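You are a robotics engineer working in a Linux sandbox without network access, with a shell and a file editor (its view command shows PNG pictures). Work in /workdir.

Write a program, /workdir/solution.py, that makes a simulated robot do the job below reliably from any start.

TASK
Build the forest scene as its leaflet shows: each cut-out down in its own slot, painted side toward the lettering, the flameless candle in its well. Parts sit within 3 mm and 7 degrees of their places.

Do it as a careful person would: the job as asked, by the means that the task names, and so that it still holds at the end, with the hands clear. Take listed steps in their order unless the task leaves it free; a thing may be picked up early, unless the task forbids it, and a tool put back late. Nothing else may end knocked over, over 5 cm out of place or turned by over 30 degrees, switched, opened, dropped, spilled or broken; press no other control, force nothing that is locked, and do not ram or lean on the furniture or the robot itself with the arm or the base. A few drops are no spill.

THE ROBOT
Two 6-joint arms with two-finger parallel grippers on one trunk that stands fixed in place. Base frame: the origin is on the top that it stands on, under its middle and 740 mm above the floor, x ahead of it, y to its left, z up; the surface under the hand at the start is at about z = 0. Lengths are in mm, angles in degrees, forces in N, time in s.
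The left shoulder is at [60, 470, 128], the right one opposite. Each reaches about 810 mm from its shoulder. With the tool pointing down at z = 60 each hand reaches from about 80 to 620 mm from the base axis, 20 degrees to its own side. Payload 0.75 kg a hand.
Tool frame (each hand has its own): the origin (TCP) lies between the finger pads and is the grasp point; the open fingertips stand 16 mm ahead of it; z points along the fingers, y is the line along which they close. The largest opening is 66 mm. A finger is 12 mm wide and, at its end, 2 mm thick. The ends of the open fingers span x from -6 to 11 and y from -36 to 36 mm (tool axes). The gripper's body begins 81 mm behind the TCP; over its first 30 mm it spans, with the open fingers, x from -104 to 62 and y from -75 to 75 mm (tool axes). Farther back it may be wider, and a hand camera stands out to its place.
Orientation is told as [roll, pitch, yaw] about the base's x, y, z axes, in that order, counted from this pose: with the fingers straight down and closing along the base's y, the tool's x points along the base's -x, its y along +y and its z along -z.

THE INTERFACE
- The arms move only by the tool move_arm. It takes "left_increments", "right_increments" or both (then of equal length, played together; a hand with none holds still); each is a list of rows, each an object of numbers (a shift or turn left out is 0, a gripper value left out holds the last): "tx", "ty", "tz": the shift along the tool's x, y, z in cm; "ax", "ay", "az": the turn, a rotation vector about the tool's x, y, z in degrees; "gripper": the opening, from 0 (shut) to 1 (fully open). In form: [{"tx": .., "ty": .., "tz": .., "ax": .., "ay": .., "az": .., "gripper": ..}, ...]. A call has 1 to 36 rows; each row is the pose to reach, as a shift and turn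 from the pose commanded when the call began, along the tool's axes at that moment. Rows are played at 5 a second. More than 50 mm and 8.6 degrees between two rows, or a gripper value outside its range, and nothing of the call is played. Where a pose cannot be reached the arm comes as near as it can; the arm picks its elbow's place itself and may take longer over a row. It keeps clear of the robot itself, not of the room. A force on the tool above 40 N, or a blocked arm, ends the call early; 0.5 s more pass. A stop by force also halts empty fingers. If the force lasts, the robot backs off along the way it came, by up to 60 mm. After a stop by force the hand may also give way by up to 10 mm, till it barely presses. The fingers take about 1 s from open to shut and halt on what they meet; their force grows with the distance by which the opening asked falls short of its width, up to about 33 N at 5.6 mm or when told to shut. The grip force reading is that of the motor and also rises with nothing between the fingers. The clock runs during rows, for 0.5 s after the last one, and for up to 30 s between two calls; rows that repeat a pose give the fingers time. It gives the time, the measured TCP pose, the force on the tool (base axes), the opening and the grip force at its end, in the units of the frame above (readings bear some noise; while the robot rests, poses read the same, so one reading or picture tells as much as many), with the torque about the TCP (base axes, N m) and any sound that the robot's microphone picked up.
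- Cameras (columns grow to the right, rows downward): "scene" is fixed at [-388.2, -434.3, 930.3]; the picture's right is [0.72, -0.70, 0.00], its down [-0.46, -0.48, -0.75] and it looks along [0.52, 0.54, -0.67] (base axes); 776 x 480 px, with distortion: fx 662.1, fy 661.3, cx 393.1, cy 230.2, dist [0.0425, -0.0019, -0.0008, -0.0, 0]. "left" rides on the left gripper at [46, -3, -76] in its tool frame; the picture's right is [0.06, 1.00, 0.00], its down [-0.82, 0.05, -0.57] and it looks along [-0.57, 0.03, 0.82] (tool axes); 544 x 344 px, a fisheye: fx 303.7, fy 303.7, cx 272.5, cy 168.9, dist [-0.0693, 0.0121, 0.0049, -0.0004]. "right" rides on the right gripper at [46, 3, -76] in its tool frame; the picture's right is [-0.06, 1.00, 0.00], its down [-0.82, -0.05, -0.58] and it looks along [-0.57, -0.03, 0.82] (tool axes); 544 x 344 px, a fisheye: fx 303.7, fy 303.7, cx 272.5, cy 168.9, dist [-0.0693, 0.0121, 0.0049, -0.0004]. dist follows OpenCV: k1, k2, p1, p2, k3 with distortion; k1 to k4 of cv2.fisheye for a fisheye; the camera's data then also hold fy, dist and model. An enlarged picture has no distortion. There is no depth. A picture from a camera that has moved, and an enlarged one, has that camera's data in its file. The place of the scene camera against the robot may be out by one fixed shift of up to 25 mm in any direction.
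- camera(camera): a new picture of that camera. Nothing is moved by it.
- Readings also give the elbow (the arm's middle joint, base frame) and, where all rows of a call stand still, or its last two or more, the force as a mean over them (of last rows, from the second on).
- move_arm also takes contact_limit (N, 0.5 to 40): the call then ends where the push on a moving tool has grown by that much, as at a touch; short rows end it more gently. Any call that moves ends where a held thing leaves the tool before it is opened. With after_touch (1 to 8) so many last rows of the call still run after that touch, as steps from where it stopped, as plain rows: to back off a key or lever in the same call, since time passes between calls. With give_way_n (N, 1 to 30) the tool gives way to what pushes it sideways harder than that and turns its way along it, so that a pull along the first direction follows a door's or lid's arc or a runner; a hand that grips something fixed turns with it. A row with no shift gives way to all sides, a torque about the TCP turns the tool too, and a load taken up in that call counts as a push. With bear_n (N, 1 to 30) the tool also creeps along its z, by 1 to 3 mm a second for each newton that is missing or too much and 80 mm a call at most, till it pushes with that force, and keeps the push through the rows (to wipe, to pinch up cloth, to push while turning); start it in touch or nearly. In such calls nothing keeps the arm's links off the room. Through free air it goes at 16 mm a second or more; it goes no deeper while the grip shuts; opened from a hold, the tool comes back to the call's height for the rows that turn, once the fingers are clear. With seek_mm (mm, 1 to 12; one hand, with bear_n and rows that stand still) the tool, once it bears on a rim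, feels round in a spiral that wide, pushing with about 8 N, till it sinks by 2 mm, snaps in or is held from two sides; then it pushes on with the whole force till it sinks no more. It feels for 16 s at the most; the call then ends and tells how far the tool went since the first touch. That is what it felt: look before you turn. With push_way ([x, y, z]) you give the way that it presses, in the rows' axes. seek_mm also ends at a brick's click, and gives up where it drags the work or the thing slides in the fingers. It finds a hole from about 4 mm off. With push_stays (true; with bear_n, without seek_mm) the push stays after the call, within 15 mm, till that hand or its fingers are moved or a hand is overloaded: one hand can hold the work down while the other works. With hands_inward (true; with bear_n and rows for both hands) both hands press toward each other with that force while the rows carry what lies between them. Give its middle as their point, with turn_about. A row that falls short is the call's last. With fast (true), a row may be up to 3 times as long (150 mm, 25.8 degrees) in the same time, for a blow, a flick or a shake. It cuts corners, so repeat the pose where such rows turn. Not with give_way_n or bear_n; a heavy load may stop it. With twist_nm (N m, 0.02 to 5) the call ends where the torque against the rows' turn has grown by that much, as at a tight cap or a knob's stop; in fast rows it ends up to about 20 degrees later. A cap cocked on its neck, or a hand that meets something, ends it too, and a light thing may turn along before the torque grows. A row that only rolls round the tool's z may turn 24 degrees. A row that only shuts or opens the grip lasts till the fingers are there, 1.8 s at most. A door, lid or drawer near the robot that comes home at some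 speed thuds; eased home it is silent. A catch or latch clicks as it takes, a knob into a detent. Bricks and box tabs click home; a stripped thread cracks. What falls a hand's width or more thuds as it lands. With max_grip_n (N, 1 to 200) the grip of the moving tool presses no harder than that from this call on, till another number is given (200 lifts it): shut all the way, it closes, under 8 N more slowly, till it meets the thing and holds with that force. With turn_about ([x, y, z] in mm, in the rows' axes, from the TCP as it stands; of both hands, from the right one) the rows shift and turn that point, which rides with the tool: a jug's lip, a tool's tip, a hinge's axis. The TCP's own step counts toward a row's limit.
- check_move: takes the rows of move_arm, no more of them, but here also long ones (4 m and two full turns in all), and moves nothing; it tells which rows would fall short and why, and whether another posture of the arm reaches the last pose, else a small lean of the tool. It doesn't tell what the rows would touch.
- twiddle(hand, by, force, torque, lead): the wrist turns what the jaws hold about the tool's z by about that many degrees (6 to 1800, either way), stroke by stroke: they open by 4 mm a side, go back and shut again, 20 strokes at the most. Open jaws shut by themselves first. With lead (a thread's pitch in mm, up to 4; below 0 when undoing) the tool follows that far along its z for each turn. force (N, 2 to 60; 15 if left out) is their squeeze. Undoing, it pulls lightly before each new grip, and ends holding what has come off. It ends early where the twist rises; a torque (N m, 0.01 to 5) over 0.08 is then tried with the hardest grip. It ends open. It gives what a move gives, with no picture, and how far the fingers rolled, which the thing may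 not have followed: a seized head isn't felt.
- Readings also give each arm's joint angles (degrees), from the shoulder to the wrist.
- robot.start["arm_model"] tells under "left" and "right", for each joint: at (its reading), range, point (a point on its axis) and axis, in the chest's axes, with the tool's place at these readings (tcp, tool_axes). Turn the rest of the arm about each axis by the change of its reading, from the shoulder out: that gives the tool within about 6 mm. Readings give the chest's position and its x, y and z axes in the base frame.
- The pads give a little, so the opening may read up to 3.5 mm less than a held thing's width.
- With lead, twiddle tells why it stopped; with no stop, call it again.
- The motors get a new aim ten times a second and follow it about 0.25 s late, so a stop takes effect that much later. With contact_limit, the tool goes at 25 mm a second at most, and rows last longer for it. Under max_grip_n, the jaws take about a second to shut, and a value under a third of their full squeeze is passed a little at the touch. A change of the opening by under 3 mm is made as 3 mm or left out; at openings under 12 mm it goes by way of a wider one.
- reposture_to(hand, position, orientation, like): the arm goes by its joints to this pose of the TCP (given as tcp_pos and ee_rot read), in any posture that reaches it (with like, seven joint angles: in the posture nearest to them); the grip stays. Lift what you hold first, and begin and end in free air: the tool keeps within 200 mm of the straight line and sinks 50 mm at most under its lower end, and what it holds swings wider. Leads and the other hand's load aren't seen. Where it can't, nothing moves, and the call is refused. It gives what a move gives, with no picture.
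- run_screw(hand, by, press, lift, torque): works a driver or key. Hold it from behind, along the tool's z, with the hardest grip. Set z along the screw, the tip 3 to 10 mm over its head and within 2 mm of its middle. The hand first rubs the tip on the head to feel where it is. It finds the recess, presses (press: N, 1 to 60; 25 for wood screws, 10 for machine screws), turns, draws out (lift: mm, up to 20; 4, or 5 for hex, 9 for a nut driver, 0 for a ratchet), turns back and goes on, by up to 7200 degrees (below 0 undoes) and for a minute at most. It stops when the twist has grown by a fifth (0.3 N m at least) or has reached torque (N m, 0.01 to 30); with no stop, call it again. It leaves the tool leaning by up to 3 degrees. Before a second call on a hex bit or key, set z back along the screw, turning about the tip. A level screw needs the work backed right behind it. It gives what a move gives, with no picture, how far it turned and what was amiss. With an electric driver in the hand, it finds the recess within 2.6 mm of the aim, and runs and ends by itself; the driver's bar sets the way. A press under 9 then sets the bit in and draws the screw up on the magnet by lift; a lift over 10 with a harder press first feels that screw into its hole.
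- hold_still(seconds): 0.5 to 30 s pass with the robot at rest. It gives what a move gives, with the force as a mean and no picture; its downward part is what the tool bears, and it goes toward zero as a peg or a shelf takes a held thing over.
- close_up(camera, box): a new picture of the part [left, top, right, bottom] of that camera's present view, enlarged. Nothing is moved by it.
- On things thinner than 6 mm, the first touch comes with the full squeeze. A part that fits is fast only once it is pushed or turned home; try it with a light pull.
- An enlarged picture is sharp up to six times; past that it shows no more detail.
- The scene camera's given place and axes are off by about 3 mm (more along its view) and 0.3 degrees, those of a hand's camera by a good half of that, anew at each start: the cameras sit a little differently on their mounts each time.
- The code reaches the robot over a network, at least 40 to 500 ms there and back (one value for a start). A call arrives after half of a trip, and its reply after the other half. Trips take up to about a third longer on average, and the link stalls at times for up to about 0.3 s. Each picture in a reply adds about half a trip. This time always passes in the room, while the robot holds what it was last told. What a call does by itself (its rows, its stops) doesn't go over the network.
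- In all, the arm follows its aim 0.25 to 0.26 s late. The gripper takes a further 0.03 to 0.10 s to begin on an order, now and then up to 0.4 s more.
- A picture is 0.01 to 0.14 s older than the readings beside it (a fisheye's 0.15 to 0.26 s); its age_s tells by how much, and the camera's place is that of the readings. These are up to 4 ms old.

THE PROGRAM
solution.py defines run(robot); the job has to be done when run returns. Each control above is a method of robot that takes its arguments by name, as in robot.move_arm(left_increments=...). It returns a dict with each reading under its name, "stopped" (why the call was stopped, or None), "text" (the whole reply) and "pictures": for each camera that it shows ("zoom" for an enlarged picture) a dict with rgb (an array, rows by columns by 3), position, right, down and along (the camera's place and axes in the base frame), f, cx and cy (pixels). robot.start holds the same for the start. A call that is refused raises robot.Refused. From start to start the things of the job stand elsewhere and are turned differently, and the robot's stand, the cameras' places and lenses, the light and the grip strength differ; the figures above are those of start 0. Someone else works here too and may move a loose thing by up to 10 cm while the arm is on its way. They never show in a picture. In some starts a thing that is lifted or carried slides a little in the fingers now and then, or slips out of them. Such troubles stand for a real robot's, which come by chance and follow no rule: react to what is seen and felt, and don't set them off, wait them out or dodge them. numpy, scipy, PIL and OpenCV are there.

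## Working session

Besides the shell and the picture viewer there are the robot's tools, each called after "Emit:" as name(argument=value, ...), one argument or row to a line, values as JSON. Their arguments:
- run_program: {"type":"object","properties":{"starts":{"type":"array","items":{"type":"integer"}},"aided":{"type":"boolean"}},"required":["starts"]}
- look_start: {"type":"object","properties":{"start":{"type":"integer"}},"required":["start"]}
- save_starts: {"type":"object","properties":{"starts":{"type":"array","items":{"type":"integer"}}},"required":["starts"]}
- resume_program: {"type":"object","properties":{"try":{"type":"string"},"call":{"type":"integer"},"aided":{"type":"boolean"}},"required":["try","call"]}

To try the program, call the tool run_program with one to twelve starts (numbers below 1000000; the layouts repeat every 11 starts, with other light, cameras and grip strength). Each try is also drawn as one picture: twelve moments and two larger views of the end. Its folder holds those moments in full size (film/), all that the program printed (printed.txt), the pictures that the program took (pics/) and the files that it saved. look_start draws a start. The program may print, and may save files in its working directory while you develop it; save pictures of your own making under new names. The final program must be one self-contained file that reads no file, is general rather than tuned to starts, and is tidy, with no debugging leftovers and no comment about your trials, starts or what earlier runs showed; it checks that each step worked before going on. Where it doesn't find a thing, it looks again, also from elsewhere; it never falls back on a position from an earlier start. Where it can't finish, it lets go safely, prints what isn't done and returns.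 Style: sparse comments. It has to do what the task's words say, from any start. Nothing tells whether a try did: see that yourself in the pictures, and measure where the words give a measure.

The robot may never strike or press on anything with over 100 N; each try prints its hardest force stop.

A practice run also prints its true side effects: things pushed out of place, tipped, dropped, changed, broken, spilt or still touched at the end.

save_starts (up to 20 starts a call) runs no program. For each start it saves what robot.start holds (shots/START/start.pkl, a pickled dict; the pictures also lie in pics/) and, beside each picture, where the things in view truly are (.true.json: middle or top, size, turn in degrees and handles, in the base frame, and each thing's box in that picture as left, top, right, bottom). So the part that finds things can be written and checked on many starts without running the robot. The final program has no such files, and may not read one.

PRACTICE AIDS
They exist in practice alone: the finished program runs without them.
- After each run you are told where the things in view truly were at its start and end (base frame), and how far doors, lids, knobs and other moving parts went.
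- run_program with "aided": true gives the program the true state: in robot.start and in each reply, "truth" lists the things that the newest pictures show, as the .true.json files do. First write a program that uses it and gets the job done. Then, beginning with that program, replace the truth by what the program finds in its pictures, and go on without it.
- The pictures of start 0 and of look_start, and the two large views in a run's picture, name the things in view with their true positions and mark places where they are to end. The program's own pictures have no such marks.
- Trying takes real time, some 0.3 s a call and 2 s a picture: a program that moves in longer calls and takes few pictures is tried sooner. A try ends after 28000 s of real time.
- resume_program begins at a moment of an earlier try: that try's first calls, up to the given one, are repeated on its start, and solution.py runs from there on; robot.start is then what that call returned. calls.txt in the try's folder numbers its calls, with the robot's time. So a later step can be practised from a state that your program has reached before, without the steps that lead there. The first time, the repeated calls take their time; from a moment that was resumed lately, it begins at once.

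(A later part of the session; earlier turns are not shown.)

```bash
cd /workdir && ls . src dev runs && wc -l src/* && cat src/a_geometry.py src/b_vision.py
```

```text
.:
dev
pics
runs
shots
solution.py
src
start0

dev:
build.sh
capture.py
common.py
exp_fric.py
geo.py
kin.py
lib.py
replay.py
view.py

runs:
002_start4
003_start4
004_start4
005_start4
006_start4
007_start4
008_start4
009_start4
010_start4
011_start0
011_start1
011_start2
011_start3
011_start5
011_start6

src:
a_geometry.py
b_vision.py
c_arm.py
d_room.py
e_job.py
z_debug.py
  274 src/a_geometry.py
  173 src/b_vision.py
  168 src/c_arm.py
   88 src/d_room.py
  312 src/e_job.py
   89 src/z_debug.py
 1104 total
"""Builds the forest scene: six cut-outs into their slots and the candle into its well.

Units are mm and degrees. Poses are 4x4 matrices in the robot's base frame.
"""
import cv2
import numpy as np
from scipy.optimize import least_squares
from scipy.spatial.transform import Rotation

inv, norm = np.linalg.inv, np.linalg.norm


class Trouble(Exception):
    """A step did not work."""


# ---------------------------------------------------------------- poses

def pose(R, p=(0, 0, 0)):
    T = np.eye(4)
    T[:3, :3], T[:3, 3] = R, p
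    return T


def shift(x, y, z):
    return pose(np.eye(3), (x, y, z))


def turn(axis, degrees):
    c, s = np.cos(np.radians(degrees)), np.sin(np.radians(degrees))
    i, j = {"x": (1, 2), "y": (2, 0), "z": (0, 1)}[axis]
    T = np.eye(4)
    T[i, i], T[i, j], T[j, i], T[j, j] = c, -s, s, c
    return T


def twist(v):
    return pose(Rotation.from_rotvec(v[3:], degrees=True).as_matrix(), v[:3])


def untwist(T):
    return np.r_[T[:3, 3], Rotation.from_matrix(T[:3, :3]).as_rotvec(degrees=True)]


def apply(T, P):
    return np.asarray(P, float) @ T[:3, :3].T + T[:3, 3]


def unit(v):
    return v / (norm(v, axis=-1, keepdims=True) + 1e-12)


def yaw_of(T):
    return np.degrees(np.arctan2(T[1, 0], T[0, 0]))


def tilt_of(T):
    return np.degrees(np.arccos(np.clip(T[2, 2], -1, 1)))


def level(T, z):
    return shift(T[0, 3], T[1, 3], z) @ turn("z", yaw_of(T))


def between(A, B, t):
    return A @ twist(untwist(inv(A) @ B) * t)


# ---------------------------------------------------------------- shapes

class Prism:
    """A polygon drawn out from low to high along one axis."""

    def __init__(self, outline, axis, low, high):
        self.outline = np.array(outline, float)
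        self.axis, self.low, self.high = axis, low, high
        self.plane = [k for k in range(3) if k != axis]
        self.box = np.array([self.lift(self.outline.min(0), low), self.lift(self.outline.max(0), high)])
        self.origin = self.outline.min(0) - 20
        w, h = ((self.outline.max(0) + 20 - self.origin) * 4).astype(int)
        mask = np.zeros((h + 1, w + 1), np.uint8)
        cv2.fillPoly(mask, [np.round((self.outline - self.origin) * 4).astype(np.int32)], 1)
        self.field = (cv2.distanceTransform(1 - mask, cv2.DIST_L2, 5) - cv2.distanceTransform(mask, cv2.DIST_L2, 5)) / 4

    def lift(self, flat, height):
        return np.insert(np.asarray(flat, float), self.axis, height, axis=-1)

    def flat_distance(self, flat):
        u = (flat - self.origin) * 4
        c = np.clip(u, 0, np.array(self.field.shape[::-1]) - 1)
        k = np.round(c).astype(int)
        return self.field[k[..., 1], k[..., 0]] + norm(u - c, axis=-1) / 4

    def distance(self, P):
        a = self.flat_distance(P[..., self.plane])
        b = np.maximum(self.low - P[..., self.axis], P[..., self.axis] - self.high)
        return np.hypot(np.maximum(a, 0), np.maximum(b, 0)) + np.minimum(np.maximum(a, b), 0)

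    def hides(self, eye, P, margin):
        ray = eye - P + 1e-9
        a, b = (self.box[0] - margin - P) / ray, (self.box[1] + margin - P) / ray
        near, far = np.minimum(a, b).max(1).clip(0, 1), np.maximum(a, b).min(1).clip(0, 1)
        hit = far > near
        t = near[hit, None] + (far - near)[hit, None] * np.linspace(0.01, 0.99, 32)
        hit[hit] = (self.distance(P[hit, None] + ray[hit, None] * t[..., None]) < margin).any(1)
        return hit

    def points(self, step):
        """Points all over its surface."""
        rim = np.vstack([spaced(a, b, step) for a, b in sides(self.outline)] + [self.outline])
        lo, hi = self.outline.min(0), self.outline.max(0)
        grid = np.mgrid[lo[0]:hi[0]:2 * step, lo[1]:hi[1]:2 * step].reshape(2, -1).T
        grid = grid[self.flat_distance(grid) < 0]
        heights = np.linspace(self.low, self.high, int((self.high - self.low) / (2 * step)) + 2)
        return np.vstack([self.lift(rim, h) for h in heights] + [self.lift(grid, h) for h in (self.low, self.high)])


def sides(outline):
    outline = np.asarray(outline, float)
    return list(zip(outline, np.roll(outline, -1, 0)))


def spaced(a, b, step):
    n = max(1, round(norm(b - a) / step))
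    return a + (b - a) * ((np.arange(n) + 0.5) / n)[:, None]


def rectangle(x, y, half_x, half_y):
    return [(x - half_x, y - half_y), (x + half_x, y - half_y), (x + half_x, y + half_y), (x - half_x, y + half_y)]


def circle(x, y, radius, corners=24, phase=0.0):
    a = (np.arange(corners) + phase) * 2 * np.pi / corners
    return np.c_[x + radius * np.cos(a), y + radius * np.sin(a)]


class Edges:
    """Points on a thing's edges, with the normals of the faces that meet there and the side that is darker."""

    def __init__(self, rows=()):
        self.rows = list(rows)

    def add(self, a, b, faces, step=2.0, weight=1.0, dark=(0, 0, 0)):
        a, b = np.asarray(a, float), np.asarray(b, float)
        points = spaced(a, b, step)
        for p in points:
            self.rows.append(np.r_[p, unit(b - a), faces[0], faces[1], dark, weight * norm(b - a) / len(points)])
        return self

    def table(self, T=np.eye(4)):
        table = np.array(self.rows)
        table[:, 3:15] = (table[:, 3:15].reshape(-1, 4, 3) @ T[:3, :3].T).reshape(-1, 12)
        table[:, :3] = apply(T, table[:, :3])
        return table


class Model:
    """A rigid thing: its edges, and the solids (prism, pose) that it is made of."""

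    def __init__(self, edges, solids):
        self.edges, self.solids = edges, solids

    def points(self, step):
        return np.vstack([apply(T, prism.points(step)) for prism, T in self.solids])

    def at(self, T):
        return [(prism, T @ S) for prism, S in self.solids]

    def plus(self, other, T, weight=1.0):
        moved = Edges(other.edges).table(T)
        moved[:, 15] *= weight
        return Model(np.vstack([self.edges, moved]), self.solids + other.at(T))


def outward(a, b):
    return unit(np.array([b[1] - a[1], a[0] - b[0]]))


def plate(outline):
    """A cut-out: x to the right as seen from the painted side, y into it, z up from the foot of its tab."""
    prism, edges = Prism(outline, 1, -THICK / 2, THICK / 2), Edges()
    rim = sides(outline)
    for (a, b), (_, c) in zip(rim, rim[1:] + rim[:1]):
        n, m = prism.lift(outward(a, b), 0), prism.lift(outward(b, c), 0)
        for y in (-THICK / 2, THICK / 2):
            edges.add(prism.lift(a, y), prism.lift(b, y), (n, (0, np.sign(y), 0)))
        if n @ m < 0.95:
            edges.add(prism.lift(b, -2.2), prism.lift(b, 2.2), (n, m), step=1.1, weight=2)
    return Model(edges.table(), [(prism, np.eye(4))])


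def board(half_x, half_y, height, holes, hole_weight=1.0):
    """A block with chamfered holes; its frame lies in the middle of its top."""
    outline, up, edges = rectangle(0, 0, half_x, half_y), np.array([0, 0, 1.0]), Edges()
    for a, b in sides(outline):
        edges.add(np.r_[a, 0], np.r_[b, 0], (up, up), step=2.5)
    for hole in holes:
        for a, b in sides(hole):
            n = np.r_[outward(a, b), 0]
            slope = unit(up - n)
            edges.add(np.r_[a, -CHAMFER], np.r_[b, -CHAMFER], (slope, slope), weight=hole_weight, dark=-n)
            edges.add(np.r_[a, 0] + CHAMFER * n, np.r_[b, 0] + CHAMFER * n, (up, up), 4, 0.3 * hole_weight)
    return Model(edges.table(), [(Prism(outline, 2, -height, -CHAMFER - 0.3), np.eye(4))])


# ---------------------------------------------------------------- the kit

THICK, TAB_DEPTH, CHAMFER = 6.0, 12.0, 1.0
BASE_TOP, RACK_TOP, RACK_FLOOR = 30.0, 17.0, 6.0
CANDLE_RADIUS, CANDLE_TOP = 19.0, 26.0
FIR_HALF = [(15, 0), (15, 18), (4, 18), (4, 24), (25, 22), (10, 41), (20, 39), (8, 57.5), (15, 56), (5.5, 74),
            (10.5, 73), (4, 91), (6, 89.5)]
OUTLINES = {
    "mountain": [(-60, 0), (60, 0), (60, 14), (72, 14), (72, 86), (58, 110), (48, 102), (26, 142), (6, 114), (-4, 120),
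                 (-16, 108), (-38, 130), (-56, 102), (-72, 90), (-72, 14), (-60, 14)],
    "forest": [(-45, 0), (45, 0), (45, 14), (54, 14), (54, 44), (46.3, 44), (43.2, 50), (47, 48), (39, 74), (31, 48),
               (34.8, 50), (31.9, 44), (29.4, 44), (23.2, 60.9), (27, 59), (19, 96), (11, 59), (14.8, 60.9), (8.6, 44),
               (7.6, 44), (3.1, 53.9), (7, 51.9), (-1, 82), (-9, 51.9), (-5.1, 53.9), (-9.7, 44), (-16.7, 64.6),
               (-13, 62.7), (-21, 104), (-29, 62.7), (-25.2, 64.6), (-31.6, 46), (-35.7, 56.5), (-32, 54.6), (-40, 88),
               (-48, 54.6), (-44.3, 56.5), (-49.5, 44), (-54, 44), (-54, 14), (-45, 14)],
    "fir": FIR_HALF + [(0, 106)] + [(-x, z) for x, z in FIR_HALF[::-1]],
    "cabin": [(-30, 0), (30, 0), (30, 18), (27, 18), (27, 44.6), (33, 44), (20, 58), (20, 71), (12, 71), (12, 66.5),
              (0, 78), (-33, 44), (-27, 44.6), (-27, 18), (-30, 18)],
    "moose": [(-27, 0), (27, 0), (27, 18), (10, 18), (11, 36), (16, 43), (19, 38), (21, 44), (29, 41), (32, 45),
              (24, 54), (28, 58), (31, 67), (26, 63), (24, 69), (20, 63), (16, 69), (14, 63), (9, 66), (11, 58),
              (14.5, 55), (4, 57), (-6, 53), (-21, 53), (-26, 47), (-24, 28), (-25, 18), (-27, 18)],
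    "bear": [(-23, 0), (23, 0), (23, 14), (24, 14), (24, 26), (26, 35), (22, 44), (10, 48), (-3, 46), (-9, 48),
             (-16, 44), (-18, 47.5), (-21, 47.5), (-22, 42), (-30, 35), (-28, 31), (-17, 30), (-15, 24), (-16, 18),
             (-23, 18)],
}
ORDER = ["mountain", "candle", "forest", "fir", "cabin", "moose", "bear"]
PLACES = {"mountain": (0, 54), "candle": (58, 18), "forest": (-32, 18), "fir": (-62, -18), "cabin": (52, -18),
          "moose": (-35, -54), "bear": (45, -54)}
RACKS = [{"mountain": (0, 85), "cabin": (-15, 0), "bear": (30, -85)},
         {"forest": (0, 85), "fir": (-30, 0), "moose": (20, -85)}]
HALF_TAB = {name: max(x for x, z in outline if z == 0) for name, outline in OUTLINES.items()}


def slot(name, x, y):
    return rectangle(x, y, HALF_TAB[name] + 0.6, THICK / 2 + 0.35)


def candle():
    """Its frame lies in the middle of its foot."""
    outline, edges = circle(0, 0, CANDLE_RADIUS - 0.1), Edges()
    for a, b in sides(outline):
        n = np.r_[outward(a, b), 0]
        edges.add(np.r_[a, CANDLE_TOP - 0.4], np.r_[b, CANDLE_TOP - 0.4], ((0, 0, 1), n), dark=n)
        edges.add(np.r_[a, 0], np.r_[b, 0], ((0, 0, -1), n), weight=0.4)
    flame = Prism(circle(0, 0, 4.5, 8), 2, CANDLE_TOP, CANDLE_TOP + 20)
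    return Model(edges.table(), [(Prism(outline, 2, 0, CANDLE_TOP), np.eye(4)), (flame, np.eye(4))])


PARTS = {"candle": candle(), **{name: plate(outline) for name, outline in OUTLINES.items()}}
BASE = board(95, 70, BASE_TOP, [slot(name, *PLACES[name]) for name in OUTLINES]
             + [circle(*PLACES["candle"], 20.1, 16, 0.5)])
RACK_BOARDS = [board(71.6, 103.35, RACK_TOP, [slot(name, *xy) for name, xy in rack.items()], 0.3) for rack in RACKS]


class Board:
    """The base or a rack: where it stands, its seats, and the parts that sit in them."""

    def __init__(self, name, model, top, places, depth, holds=()):
        self.name, self.model, self.top, self.holds, self.T = name, model, top, list(holds), None
        self.seats = {part: shift(*xy, -depth) for part, xy in places.items()}

    def filled(self, weight=1.0):
        model = self.model
        for part in self.holds:
            model = model.plus(PARTS[part], self.seats[part], weight)
        return model

    def standing(self, T):
        return [solid for part in self.holds for solid in PARTS[part].at(T @ self.seats[part])]


# ---------------------------------------------------------------- pictures

class View:
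    """A picture and its camera. Pixels in the mask show the robot's own fingers."""

    def __init__(self, picture, correction=np.eye(4)):
        self.data, self.rgb = picture, np.asarray(picture["rgb"])
        axes = Rotation.from_matrix(np.c_[picture["right"], picture["down"], picture["along"]]).as_matrix()
        self.T = correction @ pose(axes, picture["position"])
        self.size = np.array(self.rgb.shape[1::-1])
        self.mask = np.zeros(self.rgb.shape[:2], np.uint8)
        self.blurs = {}

    @property
    def eye(self):
        return self.T[:3, 3]

    def project(self, P):
        c = self.data
        x, y, z = np.moveaxis((np.asarray(P, float) - self.eye) @ self.T[:3, :3], -1, 0)
        if c.get("model") == "fisheye":
            r = np.hypot(x, y) + 1e-9
            t, k = np.arctan2(r, z), c["dist"]
            s = t * (1 + k[0] * t ** 2 + k[1] * t ** 4 + k[2] * t ** 6 + k[3] * t ** 8) / r
            u, v = x * s, y * s
        else:
            z = np.maximum(z, 1.0)
            u, v = x / z, y / z
            if "dist" in c:
                k, r2 = c["dist"], np.minimum(u * u + v * v, 1.5)
                s = 1 + k[0] * r2 + k[1] * r2 ** 2 + k[4] * r2 ** 3
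                u, v = (u * s + 2 * k[2] * u * v + k[3] * (r2 + 2 * u * u),
                        v * s + 2 * k[3] * u * v + k[2] * (r2 + 2 * v * v))
        return np.stack([c["cx"] - 0.5 + c["f"] * u, c["cy"] - 0.5 + c.get("fy", c["f"]) * v], -1)

    def shows(self, u, border=3):
        k = np.clip(np.round(u), 0, self.size - 1).astype(int)
        return ((u >= border) & (u < self.size - border)).all(-1) & (self.mask[k[..., 1], k[..., 0]] == 0)

    def sample(self, u, blur=0.7):
        if blur not in self.blurs:
            self.blurs[blur] = cv2.GaussianBlur(self.rgb.astype(np.float32), (0, 0), blur)
        return cv2.remap(self.blurs[blur], np.ascontiguousarray(u, np.float32), None, cv2.INTER_LINEAR,
                         borderMode=cv2.BORDER_REPLICATE)

    def cover(self, P):
        cv2.fillConvexPoly(self.mask, cv2.convexHull(self.project(P).clip(-4000, 4000).astype(np.int32)), 1)

    def flatten(self, T, half_x, half_y, step):
        """The plane z = 0 of T as seen from above, and where it is in view."""
        x, y = np.meshgrid(np.arange(-half_x, half_x + step / 2, step), np.arange(-half_y, half_y + step / 2, step))
        u = self.project(apply(T, np.stack([x, y, 0 * x], -1)))
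        pixels = step * self.data["f"] / norm(T[:3, 3] - self.eye)
        return self.sample(u, 0.7 if pixels < 3 else 1.5), self.shows(u)


def hidden(solids, eye, P, margin):
    out = np.zeros(len(P), bool)
    for prism, T in solids:
        back = inv(T)
        out |= prism.hides(apply(back, eye), apply(back, P), margin)
    return out


def seen_edges(view, model, T, blockers, margin=0.8):
    """The model's edge points in view: their rows, pixels, normals in the picture, and pixels per mm."""
    e = model.edges
    P = apply(T, e[:, :3])
    u = view.project(P)
    ray = unit(apply(inv(T), view.eye) - e[:, :3])
    ok = view.shows(u) & (np.maximum((ray * e[:, 6:9]).sum(1), (ray * e[:, 9:12]).sum(1)) > 0.02)
    ok &= np.abs((ray * e[:, 3:6]).sum(1)) < 0.97
    ok[ok] = ~hidden(model.at(T), view.eye, P[ok], -0.35)
    ok[ok] = ~hidden(blockers, view.eye, P[ok], margin)
    e, P, u = e[ok], P[ok], u[ok]
    slope = np.stack([view.project(P + 0.1 * T[:3, k]) - u for k in range(3)], -1) * 10
    along = unit(np.einsum("nij,nj->ni", slope, e[:, 3:6]))
    normal = np.c_[-along[:, 1], along[:, 0]]
    return e, u, normal, np.einsum("ni,nij->nj", normal, slope)


def find_edges(view, model, T, blockers, spread):
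    """Looks across each edge point for the nearest steps in colour: how far off they are and how clear."""
    e, u, normal, push = seen_edges(view, model, T, blockers)
    if not len(e):
        return None
    scale = norm(push, axis=1)
    sigma = np.hypot(spread, 0.45 / scale)
    step = np.maximum(0.5, sigma * scale / 5)
    offsets = np.arange(-17, 18) * step[:, None]
    line = u[:, None] + normal[:, None] * offsets[..., None]
    blur = 0.7 if np.median(step) < 1.2 else 1.5 if np.median(step) < 2.5 else 3.0
    aside = (np.c_[normal[:, 1], -normal[:, 0]] * np.clip(0.4 * scale, 1, 3)[:, None])[:, None]
    colour = sum(view.sample(line + k * aside, blur) for k in (-1, 0, 1)) / 3
    change = (colour[:, 2:] - colour[:, :-2]) * (max(blur, 1.1) / step)[:, None, None]
    size = norm(change, axis=2)
    a, b, c = size[:, :-2], size[:, 1:-1], size[:, 2:]
    place = offsets[:, 2:-2] + step[:, None] * np.clip(0.5 * (a - c) / (a - 2 * b + c - 1e-6), -1, 1)
    contrast = b / (5 + 0.075 * colour[:, 2:-2].mean(2))
    clear = contrast ** 3 / (1 + contrast ** 3) * (1 + 0.25 * np.log1p(contrast)) * ((b >= a) & (b > c))
    clear *= view.shows(line[:, 2:-2], 2)
    darker = np.sign((push * e[:, 12:15]).sum(1))
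    clear[darker[:, None] * change[:, 1:-1].sum(2) > 0] = 0
    best = np.argsort(-clear * np.exp(-0.2 * (place / (sigma * scale)[:, None]) ** 2), 1)[:, :4]
    place, clear = np.take_along_axis(place, best, 1) / scale[:, None], np.take_along_axis(clear, best, 1)
    push = push / scale[:, None]
    return np.c_[push, np.radians(np.cross(e[:, :3], push))], place, clear, sigma, e[:, 15]


class Fit:
    """A model's pose from its edges. share is the part of the visible edges that was found, length is theirs."""

    def __init__(self, model, T, views, blockers=(), loose=(5, 3), spreads=(3, 1.5, 0.7, 0.3, 0.15), start=None):
        loose = np.asarray(loose, float)
        prior = loose if loose.ndim == 2 else np.diag(np.repeat(loose, 6 // len(loose)) ** -2.0)
        self.T, self.info, self.share, self.length = T if start is None else start, prior, 0.0, 0.0
        for spread in spreads:
            found = [f for f in (find_edges(view, model, self.T, blockers, spread) for view in views) if f]
            if not found:
                return
            J, place, clear, sigma, length = (np.concatenate(part) for part in zip(*found))
            off, v = untwist(inv(T) @ self.T), np.zeros(6)
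            for _ in range(8):
                like = clear * np.exp(-0.5 * ((place - (J @ v)[:, None]) / sigma[:, None]) ** 2)
                total = like.sum(1)
                w = total / (total + 0.2) * length / 8 / sigma ** 2
                self.info = J.T @ (J * w[:, None]) + prior
                v = np.linalg.solve(self.info, J.T @ (w * (like * place).sum(1) / (total + 1e-9)) - prior @ off)
            self.T = self.T @ twist(v)
        near = np.abs(place - (J @ v)[:, None]) < 1.5 * sigma[:, None] + 0.15
        self.length = length.sum()
        self.share = (np.minimum((clear * near).max(1) / 0.6, 1) * length).sum() / self.length
        self.cov = inv(self.info)

    def merit(self):
        """The share, marked down where little is in view."""
        return self.share * self.length / (self.length + 60)


def search(view, model, around, reach, yaws, step=2.0, count=1):
    """The best matches of a model's top edges in the plane of a pose, over shifts and turns."""
    e = model.edges[(np.abs(model.edges[:, 2]) <= CHAMFER + 0.1) & (np.abs(model.edges[:, 5]) < 0.1)]
    half = int(norm(e[:, :2], axis=1).max() / step) + 4
    span = [(int(r / step) + half) * step for r in np.broadcast_to(reach, 2)]
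    image, ok = view.flatten(around, *span, step)
    image = np.log(image + 20)
    gx, gy = (cv2.Sobel(image, -1, *d, scale=1 / 8) for d in ((1, 0), (0, 1)))
    ok = cv2.erode(ok.astype(np.uint8), np.ones((3, 3)))
    gain = ok / ((gx * gx + gy * gy).sum(2) + 0.06 ** 2)
    size = np.sqrt(3 * gain)
    field = np.dstack([(gx * gx - gy * gy).sum(2) * gain, 2 * (gx * gy).sum(2) * gain,
                       gx.mean(2) * size, gy.mean(2) * size]).astype(np.float32)
    field = cv2.GaussianBlur(field, (0, 0), 0.8) - cv2.GaussianBlur(field, (0, 0), 4)
    hits = []
    for yaw in yaws:
        t = Edges(e).table(turn("z", yaw))
        k = np.round(t[:, :2] / step).astype(int) + half
        pattern = np.zeros((2 * half + 1, 2 * half + 1, 4), np.float32)
        np.add.at(pattern, (k[:, 1], k[:, 0]),
                  np.c_[t[:, 4] ** 2 - t[:, 3] ** 2, -2 * t[:, 3] * t[:, 4], -t[:, 12:14]] * t[:, 15:])
        score = cv2.matchTemplate(field, pattern, cv2.TM_CCORR) / e[:, 15].sum()
        for _ in range(count):
            _, value, _, (i, j) = cv2.minMaxLoc(score)
            hits.append((value, (i + half) * step - span[0], (j + half) * step - span[1], yaw))
            cv2.circle(score, (i, j), int(20 / step), -1, -1)
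    best = []
    for hit in sorted(hits, reverse=True):
        if len(best) < count and all(np.hypot(hit[1] - b[1], hit[2] - b[2]) > 15
                                     or abs((hit[3] - b[3] + 180) % 360 - 180) > 12 for b in best):
            best.append(hit)
    return [around @ shift(x, y, 0) @ turn("z", yaw) for _, x, y, yaw in best]
```

```bash
cd /workdir && cat src/c_arm.py src/d_room.py
```

```text
# ---------------------------------------------------------------- the arms

LINKS = [shift(0, 0, 0), shift(60, 0, 300), shift(0, 0, 300), shift(0, 0, 0), shift(0, 0, 0), shift(0, 0, 200)]
LIMITS = np.array([[-170, -100, 14, -120, 12, -168], [170, 64, 168, 120, 121, 168]])
DOWN = np.diag([-1.0, 1, -1, 1])


class Chain:
    """An arm's kinematics; sign is -1 for the left arm and 1 for the right."""

    def __init__(self, sign):
        self.signs = np.array([sign, 1, 1, sign, 1, sign])
        self.shoulder = np.array([60.0, -470 * sign, 128])

    def frames(self, q):
        T, out = shift(*self.shoulder), []
        for axis, angle, link in zip("zyyzyz", q * self.signs, LINKS):
            T = T @ turn(axis, angle)
            out.append(T)
            T = T @ link
        return out + [T]

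    def tool(self, q):
        return self.frames(q)[-1]

    def jacobian(self, q):
        """The tool's twist in its own axes for a degree of each joint."""
        *joints, tool = self.frames(q)
        joints = inv(tool) @ np.array(joints)
        axes = joints[range(6), :3, [2, 1, 1, 2, 1, 2]] * self.signs[:, None]
        return np.c_[np.radians(np.cross(joints[:, :3, 3], axes)), axes].T

    def joints(self, T):
        """The elbow-up posture for a pose of the tool; far poses give a stretched arm."""
        x, y, z = apply(T, (0, 0, -200)) - self.shoulder
        upper, bend, far = np.hypot(60, 300), np.arctan2(60, 300), norm((x, y, z))
        elbow = np.arccos(np.clip((far ** 2 - upper ** 2 - 300 ** 2) / (600 * upper), -1, 1))
        lift = np.arctan2(np.hypot(x, y), z) - np.arctan2(300 * np.sin(elbow), upper + 300 * np.cos(elbow))
        q = np.degrees([np.arctan2(y, x), lift - bend, elbow + bend])
        W = inv(turn("z", q[0]) @ turn("y", q[1] + q[2])) @ T
        wrist = np.degrees([np.arctan2(W[1, 2], W[0, 2]), np.arccos(np.clip(W[2, 2], -1, 1)),
                            np.arctan2(W[2, 1], -W[2, 0])])
        return np.r_[q, wrist] * self.signs

    def reaches(self, T):
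        q = self.joints(T)
        return bool(((q > LIMITS[0]) & (q < LIMITS[1])).all())


class Arm(Chain):
    """Plays postures as rows and allows for the joints' sag, friction and zero errors."""

    def __init__(self, robot, side):
        super().__init__(-1 if side == "left" else 1)
        self.robot, self.side = robot, side
        self.mount = pose(Rotation.from_euler("xyz", (-35.12, -0.03, 86.54), degrees=True).as_matrix(),
                          (46.65, -3.43, -76.9))
        self.offset, self.trim, self.way = np.zeros(6), np.zeros((2, 6)), np.ones(6)
        self.take(robot.start)
        self.aim, self.goal = self.read, self.read

    def take(self, reply):
        angles = Rotation.from_euler("xyz", reply[self.side + "_ee_rot"], degrees=True)
        self.read = self.joints(pose(angles.as_matrix(), reply[self.side + "_tcp_pos"]) @ DOWN)
        self.width = reply[self.side + "_width"]

    @property
    def q(self):
        return self.read + self.offset

    @property
    def T(self):
        return self.tool(self.q)

    def lag(self, q, way):
        """How far the joints come to rest from their aims after moving that way."""
        arm = norm(self.tool(q)[:2, 3] - self.shoulder[:2])
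        sag = np.array([0, 0.0028 * arm - 0.05, 0.3, 0, 0.1, 0])
        friction = np.array([0.13, 0.55 + 0.0011 * arm, 0.4, 0.13, 0.25, 0.1])
        return sag - way * friction + np.where(way > 0, *self.trim)

    def reposture(self, T):
        """Goes by the joints, and thereby makes the commanded pose known."""
        aim = self.joints(T) - self.offset
        T = self.tool(aim)
        angles = Rotation.from_matrix((T @ DOWN)[:3, :3]).as_euler("xyz", degrees=True)
        self.take(self.robot.reposture_to(hand=self.side, position=T[:3, 3].tolist(), orientation=angles.tolist(),
                                          like=np.insert(aim, 2, 0).tolist()))
        self.aim, self.goal = aim, self.q

    def play(self, aims, opening=None):
        """False where the robot stopped on the way."""
        poses, last = [], self.aim
        for aim in aims:
            step = untwist(inv(self.tool(last)) @ self.tool(aim))
            n = int(max(norm(step[:3]) / 40, norm(step[3:]) / 7.5)) + 1
            poses += [last + (aim - last) * k / n for k in range(1, n + 1)]
            last = aim
        while poses:
            back, rows = inv(self.tool(self.aim)), []
            while poses and len(rows) < 36:
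                v = untwist(back @ self.tool(poses[0]))
                if norm(v[3:]) > 165:
                    break
                self.aim = poses.pop(0)
                rows.append(dict(zip(("tx", "ty", "tz", "ax", "ay", "az"), np.r_[v[:3] / 10, v[3:]].tolist())))
                if opening is not None:
                    rows[-1]["gripper"] = opening / 66
            reply = self.robot.move_arm(**{self.side + "_increments": rows})
            self.take(reply)
            if reply["stopped"] or "out of reach" in reply["text"]:
                self.aim, self.goal = self.read, self.q
                return False
        return True

    def follow(self, path, opening=None, rest=2, free=True):
        """Follows postures. Moves in free air teach it the lag."""
        aims = []
        for q in path:
            self.way = np.where(np.abs(q - self.goal) > 0.02, np.sign(q - self.goal), self.way)
            aims.append(q - self.offset - self.lag(q, self.way))
            self.goal = q
        went = self.play(aims + aims[-1:] * rest, opening)
        if went and free:
            self.trim[(self.way < 0).astype(int), range(6)] += 0.35 * np.clip(self.q - self.goal, -0.6, 0.6)
        return went

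    def line(self, T, step=12.0):
        start = self.tool(self.goal)
        v = untwist(inv(start) @ T)
        n = int(max(norm(v[:3]), 4 * norm(v[3:])) / step) + 1
        return [self.joints(between(start, T, t)) for t in np.arange(1, n + 1) / n]

    def go(self, T, opening=None, step=12.0, rest=2, free=True):
        return self.follow(self.line(T, step), opening, rest, free)

    def nudge(self, error, frame, weights):
        """Takes up a small error of a frame that rides on the tool, with as little joint motion as will do."""
        J, C = self.jacobian(self.q).T, inv(frame)
        J = np.c_[(J[:, :3] + np.cross(np.radians(J[:, 3:]), frame[:3, 3])) @ C[:3, :3].T, J[:, 3:] @ C[:3, :3].T].T
        A = J * np.asarray(weights)[:, None]
        change = np.linalg.solve(A.T @ A + np.diag([1, 4, 3, 1, 1, 0.2]), A.T @ (error * weights))
        return np.where(np.abs(change) > 0.03, change, 0)

    def settle(self, T, frame=np.eye(4), within=(0.7, 0.7, 1.5, 1, 1, 1), tries=4):
        """Corrects until the readings put that frame of the tool within these errors of T."""
        for _ in range(tries):
            error = untwist(inv(self.T @ frame) @ T)
            if (np.abs(error) < within).all():
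                return
            self.goal = self.q
            self.follow([self.q + self.nudge(error, frame, 1 / np.array(within))], rest=1)

    def grip(self, opening):
        self.play([self.aim] * 4, opening)

    def look(self, box=None):
        """A picture from the hand's camera, or a part of it enlarged."""
        reply = self.robot.close_up(camera=self.side, box=box) if box else self.robot.camera(camera=self.side)
        view = View(reply["pictures"]["zoom" if box else self.side], self.T @ inv(self.tool(self.read)))
        view.tool = view.T @ inv(self.mount)
        for side in (-1, 1):
            P = finger(self.width - 1, side)
            view.cover(apply(view.tool, np.vstack([P[P[:, 2] > -46], [(20, side * 90, -50), (-60, side * 90, -50),
                                                                     (-60, side * (self.width / 2), -50)]])))
        return view


# ---------------------------------------------------------------- keeping clear

# a finger's cross-sections: z, from x, to x, thickness
FINGER = np.array([(16, -2, 9.5, 2.5), (0, -7, 12, 10), (-20, -15, 17, 21), (-44, -26, 27, 27.5), (-74, -26, 29, 27.5)])
PAD = np.array([3.5, 0, 8])
BODY = np.vstack([Prism(rectangle((x0 + x1) / 2, 0, (x1 - x0) / 2, y), 2, z0, z1).points(9)
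                  for x0, x1, y, z0, z1 in [(-37, 34, 77, -100, -74), (40, 64, 12, -105, -74),
                                            (-113, -38, 22, -139, -97), (-35, 35, 35, -235, -135)]])
# the table, the arms' feet, the camera pole and the row of leaflets
FIXTURES = [(Prism(circle(0, 0, 105, 12), 2, -20, 25), shift(60, y, 0)) for y in (-470, 470)]
FIXTURES += [(Prism(circle(0, 0, 70, 12), 2, 0, 170), shift(60, y, 0)) for y in (-470, 470)]
FIXTURES += [(Prism(circle(0, 0, 45, 12), 2, 0, 95), np.eye(4)),
             (Prism(circle(0, 0, 26, 12), 2, 0, 700), shift(0, 0, 70) @ turn("y", -18)),
             (Prism([(430, -20), (550, 275), (620, 275), (620, -20)], 1, -900, 900), np.eye(4))]


def finger(opening, side):
    points = []
    for z in (16, 12, 8, 4, 0, -5, -10, -15, -20, -26, -32, -38, -44, -54, -64):
        x0, x1, thick = (np.interp(-z, -FINGER[:, 0], FINGER[:, k]) for k in (1, 2, 3))
        points += [(x, side * (opening / 2 + y), z) for x in np.linspace(x0, x1, int((x1 - x0) / 6) + 2)
                   for y in (0, thick / 2, thick)]
    return np.array(points)


def gripper(opening):
    return np.vstack([finger(opening, -1), finger(opening, 1), BODY])


def clearances(poses, points, solids, most=40.0):
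    """For each pose, how far its points stay from the table and the solids."""
    poses = np.asarray(poses)
    P = points @ poses[:, :3, :3].transpose(0, 2, 1) + poses[:, None, :3, 3]
    gap = np.minimum(P[..., 2], most)
    low, high = P.min(1), P.max(1)
    for prism, T in solids:
        corners = apply(T, np.stack(np.meshgrid(*prism.box.T), -1).reshape(-1, 3))
        a, b = corners.min(0) - most, corners.max(0) + most
        for k in np.flatnonzero(((high > a) & (low < b)).all(1)):
            near = ((P[k] > a) & (P[k] < b)).all(1)
            gap[k, near] = np.minimum(gap[k, near], prism.distance(apply(inv(T), P[k, near])))
    return gap.min(1)


def raised(arm, q, height):
    """The posture with the tool at that height at least, drawn in toward the shoulder where it has to be."""
    T = arm.tool(q)
    T[2, 3] = max(T[2, 3], height)
    inward = unit(np.r_[arm.shoulder[:2] - T[:2, 3], 0])
    for pull in range(0, 200, 10):
        if arm.joints(shift(*pull * inward) @ T)[2] > LIMITS[0, 2] + 10:
            break
    return np.clip(arm.joints(shift(*pull * inward) @ T), *LIMITS)


def swing(arm, a, b, step=30.0):
    """Postures from a to b, with a soft start and stop."""
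    v = [untwist(inv(arm.tool(a + (b - a) * t)) @ arm.tool(a + (b - a) * (t + 0.25))) for t in np.arange(4) / 4]
    n = int(1.3 * 4 * max(max(norm(u[:3]), 5 * norm(u[3:])) for u in v) / step) + 1
    t = np.arange(1, n + 1) / n
    return list(a + (b - a) * (t - 0.05 * np.sin(2 * np.pi * t))[:, None]) if np.abs(b - a).max() > 0.2 else []


def route(arm, T, points, solids, want=22.0):
    """Postures that take the tool's points to T: up, over and down, as low as leaves room."""
    a, b = arm.goal, arm.joints(T)
    ends = clearances([arm.tool(a), T], points, solids)
    low = min(arm.tool(a)[2, 3], T[2, 3])
    best, best_gap = None, -np.inf
    for rise in (0, 40, 80, 120, 160, 200, 250):
        up, over = raised(arm, a, low + rise), raised(arm, b, low + rise)
        inner = arm.joints(shift(260, 250, low + rise) @ pose(arm.tool((up + over) / 2)[:3, :3]))
        for middle in ([], [np.r_[inner[:3], (up + over)[3:] / 2]]):
            stops = [up, *middle, over]
            across = [q for p, r in zip(stops, stops[1:]) for q in swing(arm, p, r)] or [over]
            legs = swing(arm, a, up, 20), across, swing(arm, over, b, 20)
            need = min(want, ends[0] - 2), want, min(want, ends[1] - 2)
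            gap = min(clearances([arm.tool(q) for q in leg], points, solids).min() - least
                      for leg, least in zip(legs, need) if leg)
            if gap > best_gap:
                best, best_gap = [q for leg in legs for q in leg], gap
            if gap >= 0:
                return best
    if best_gap < 4 - want:
        raise Trouble("there is no free way for the hand")
    return best
```

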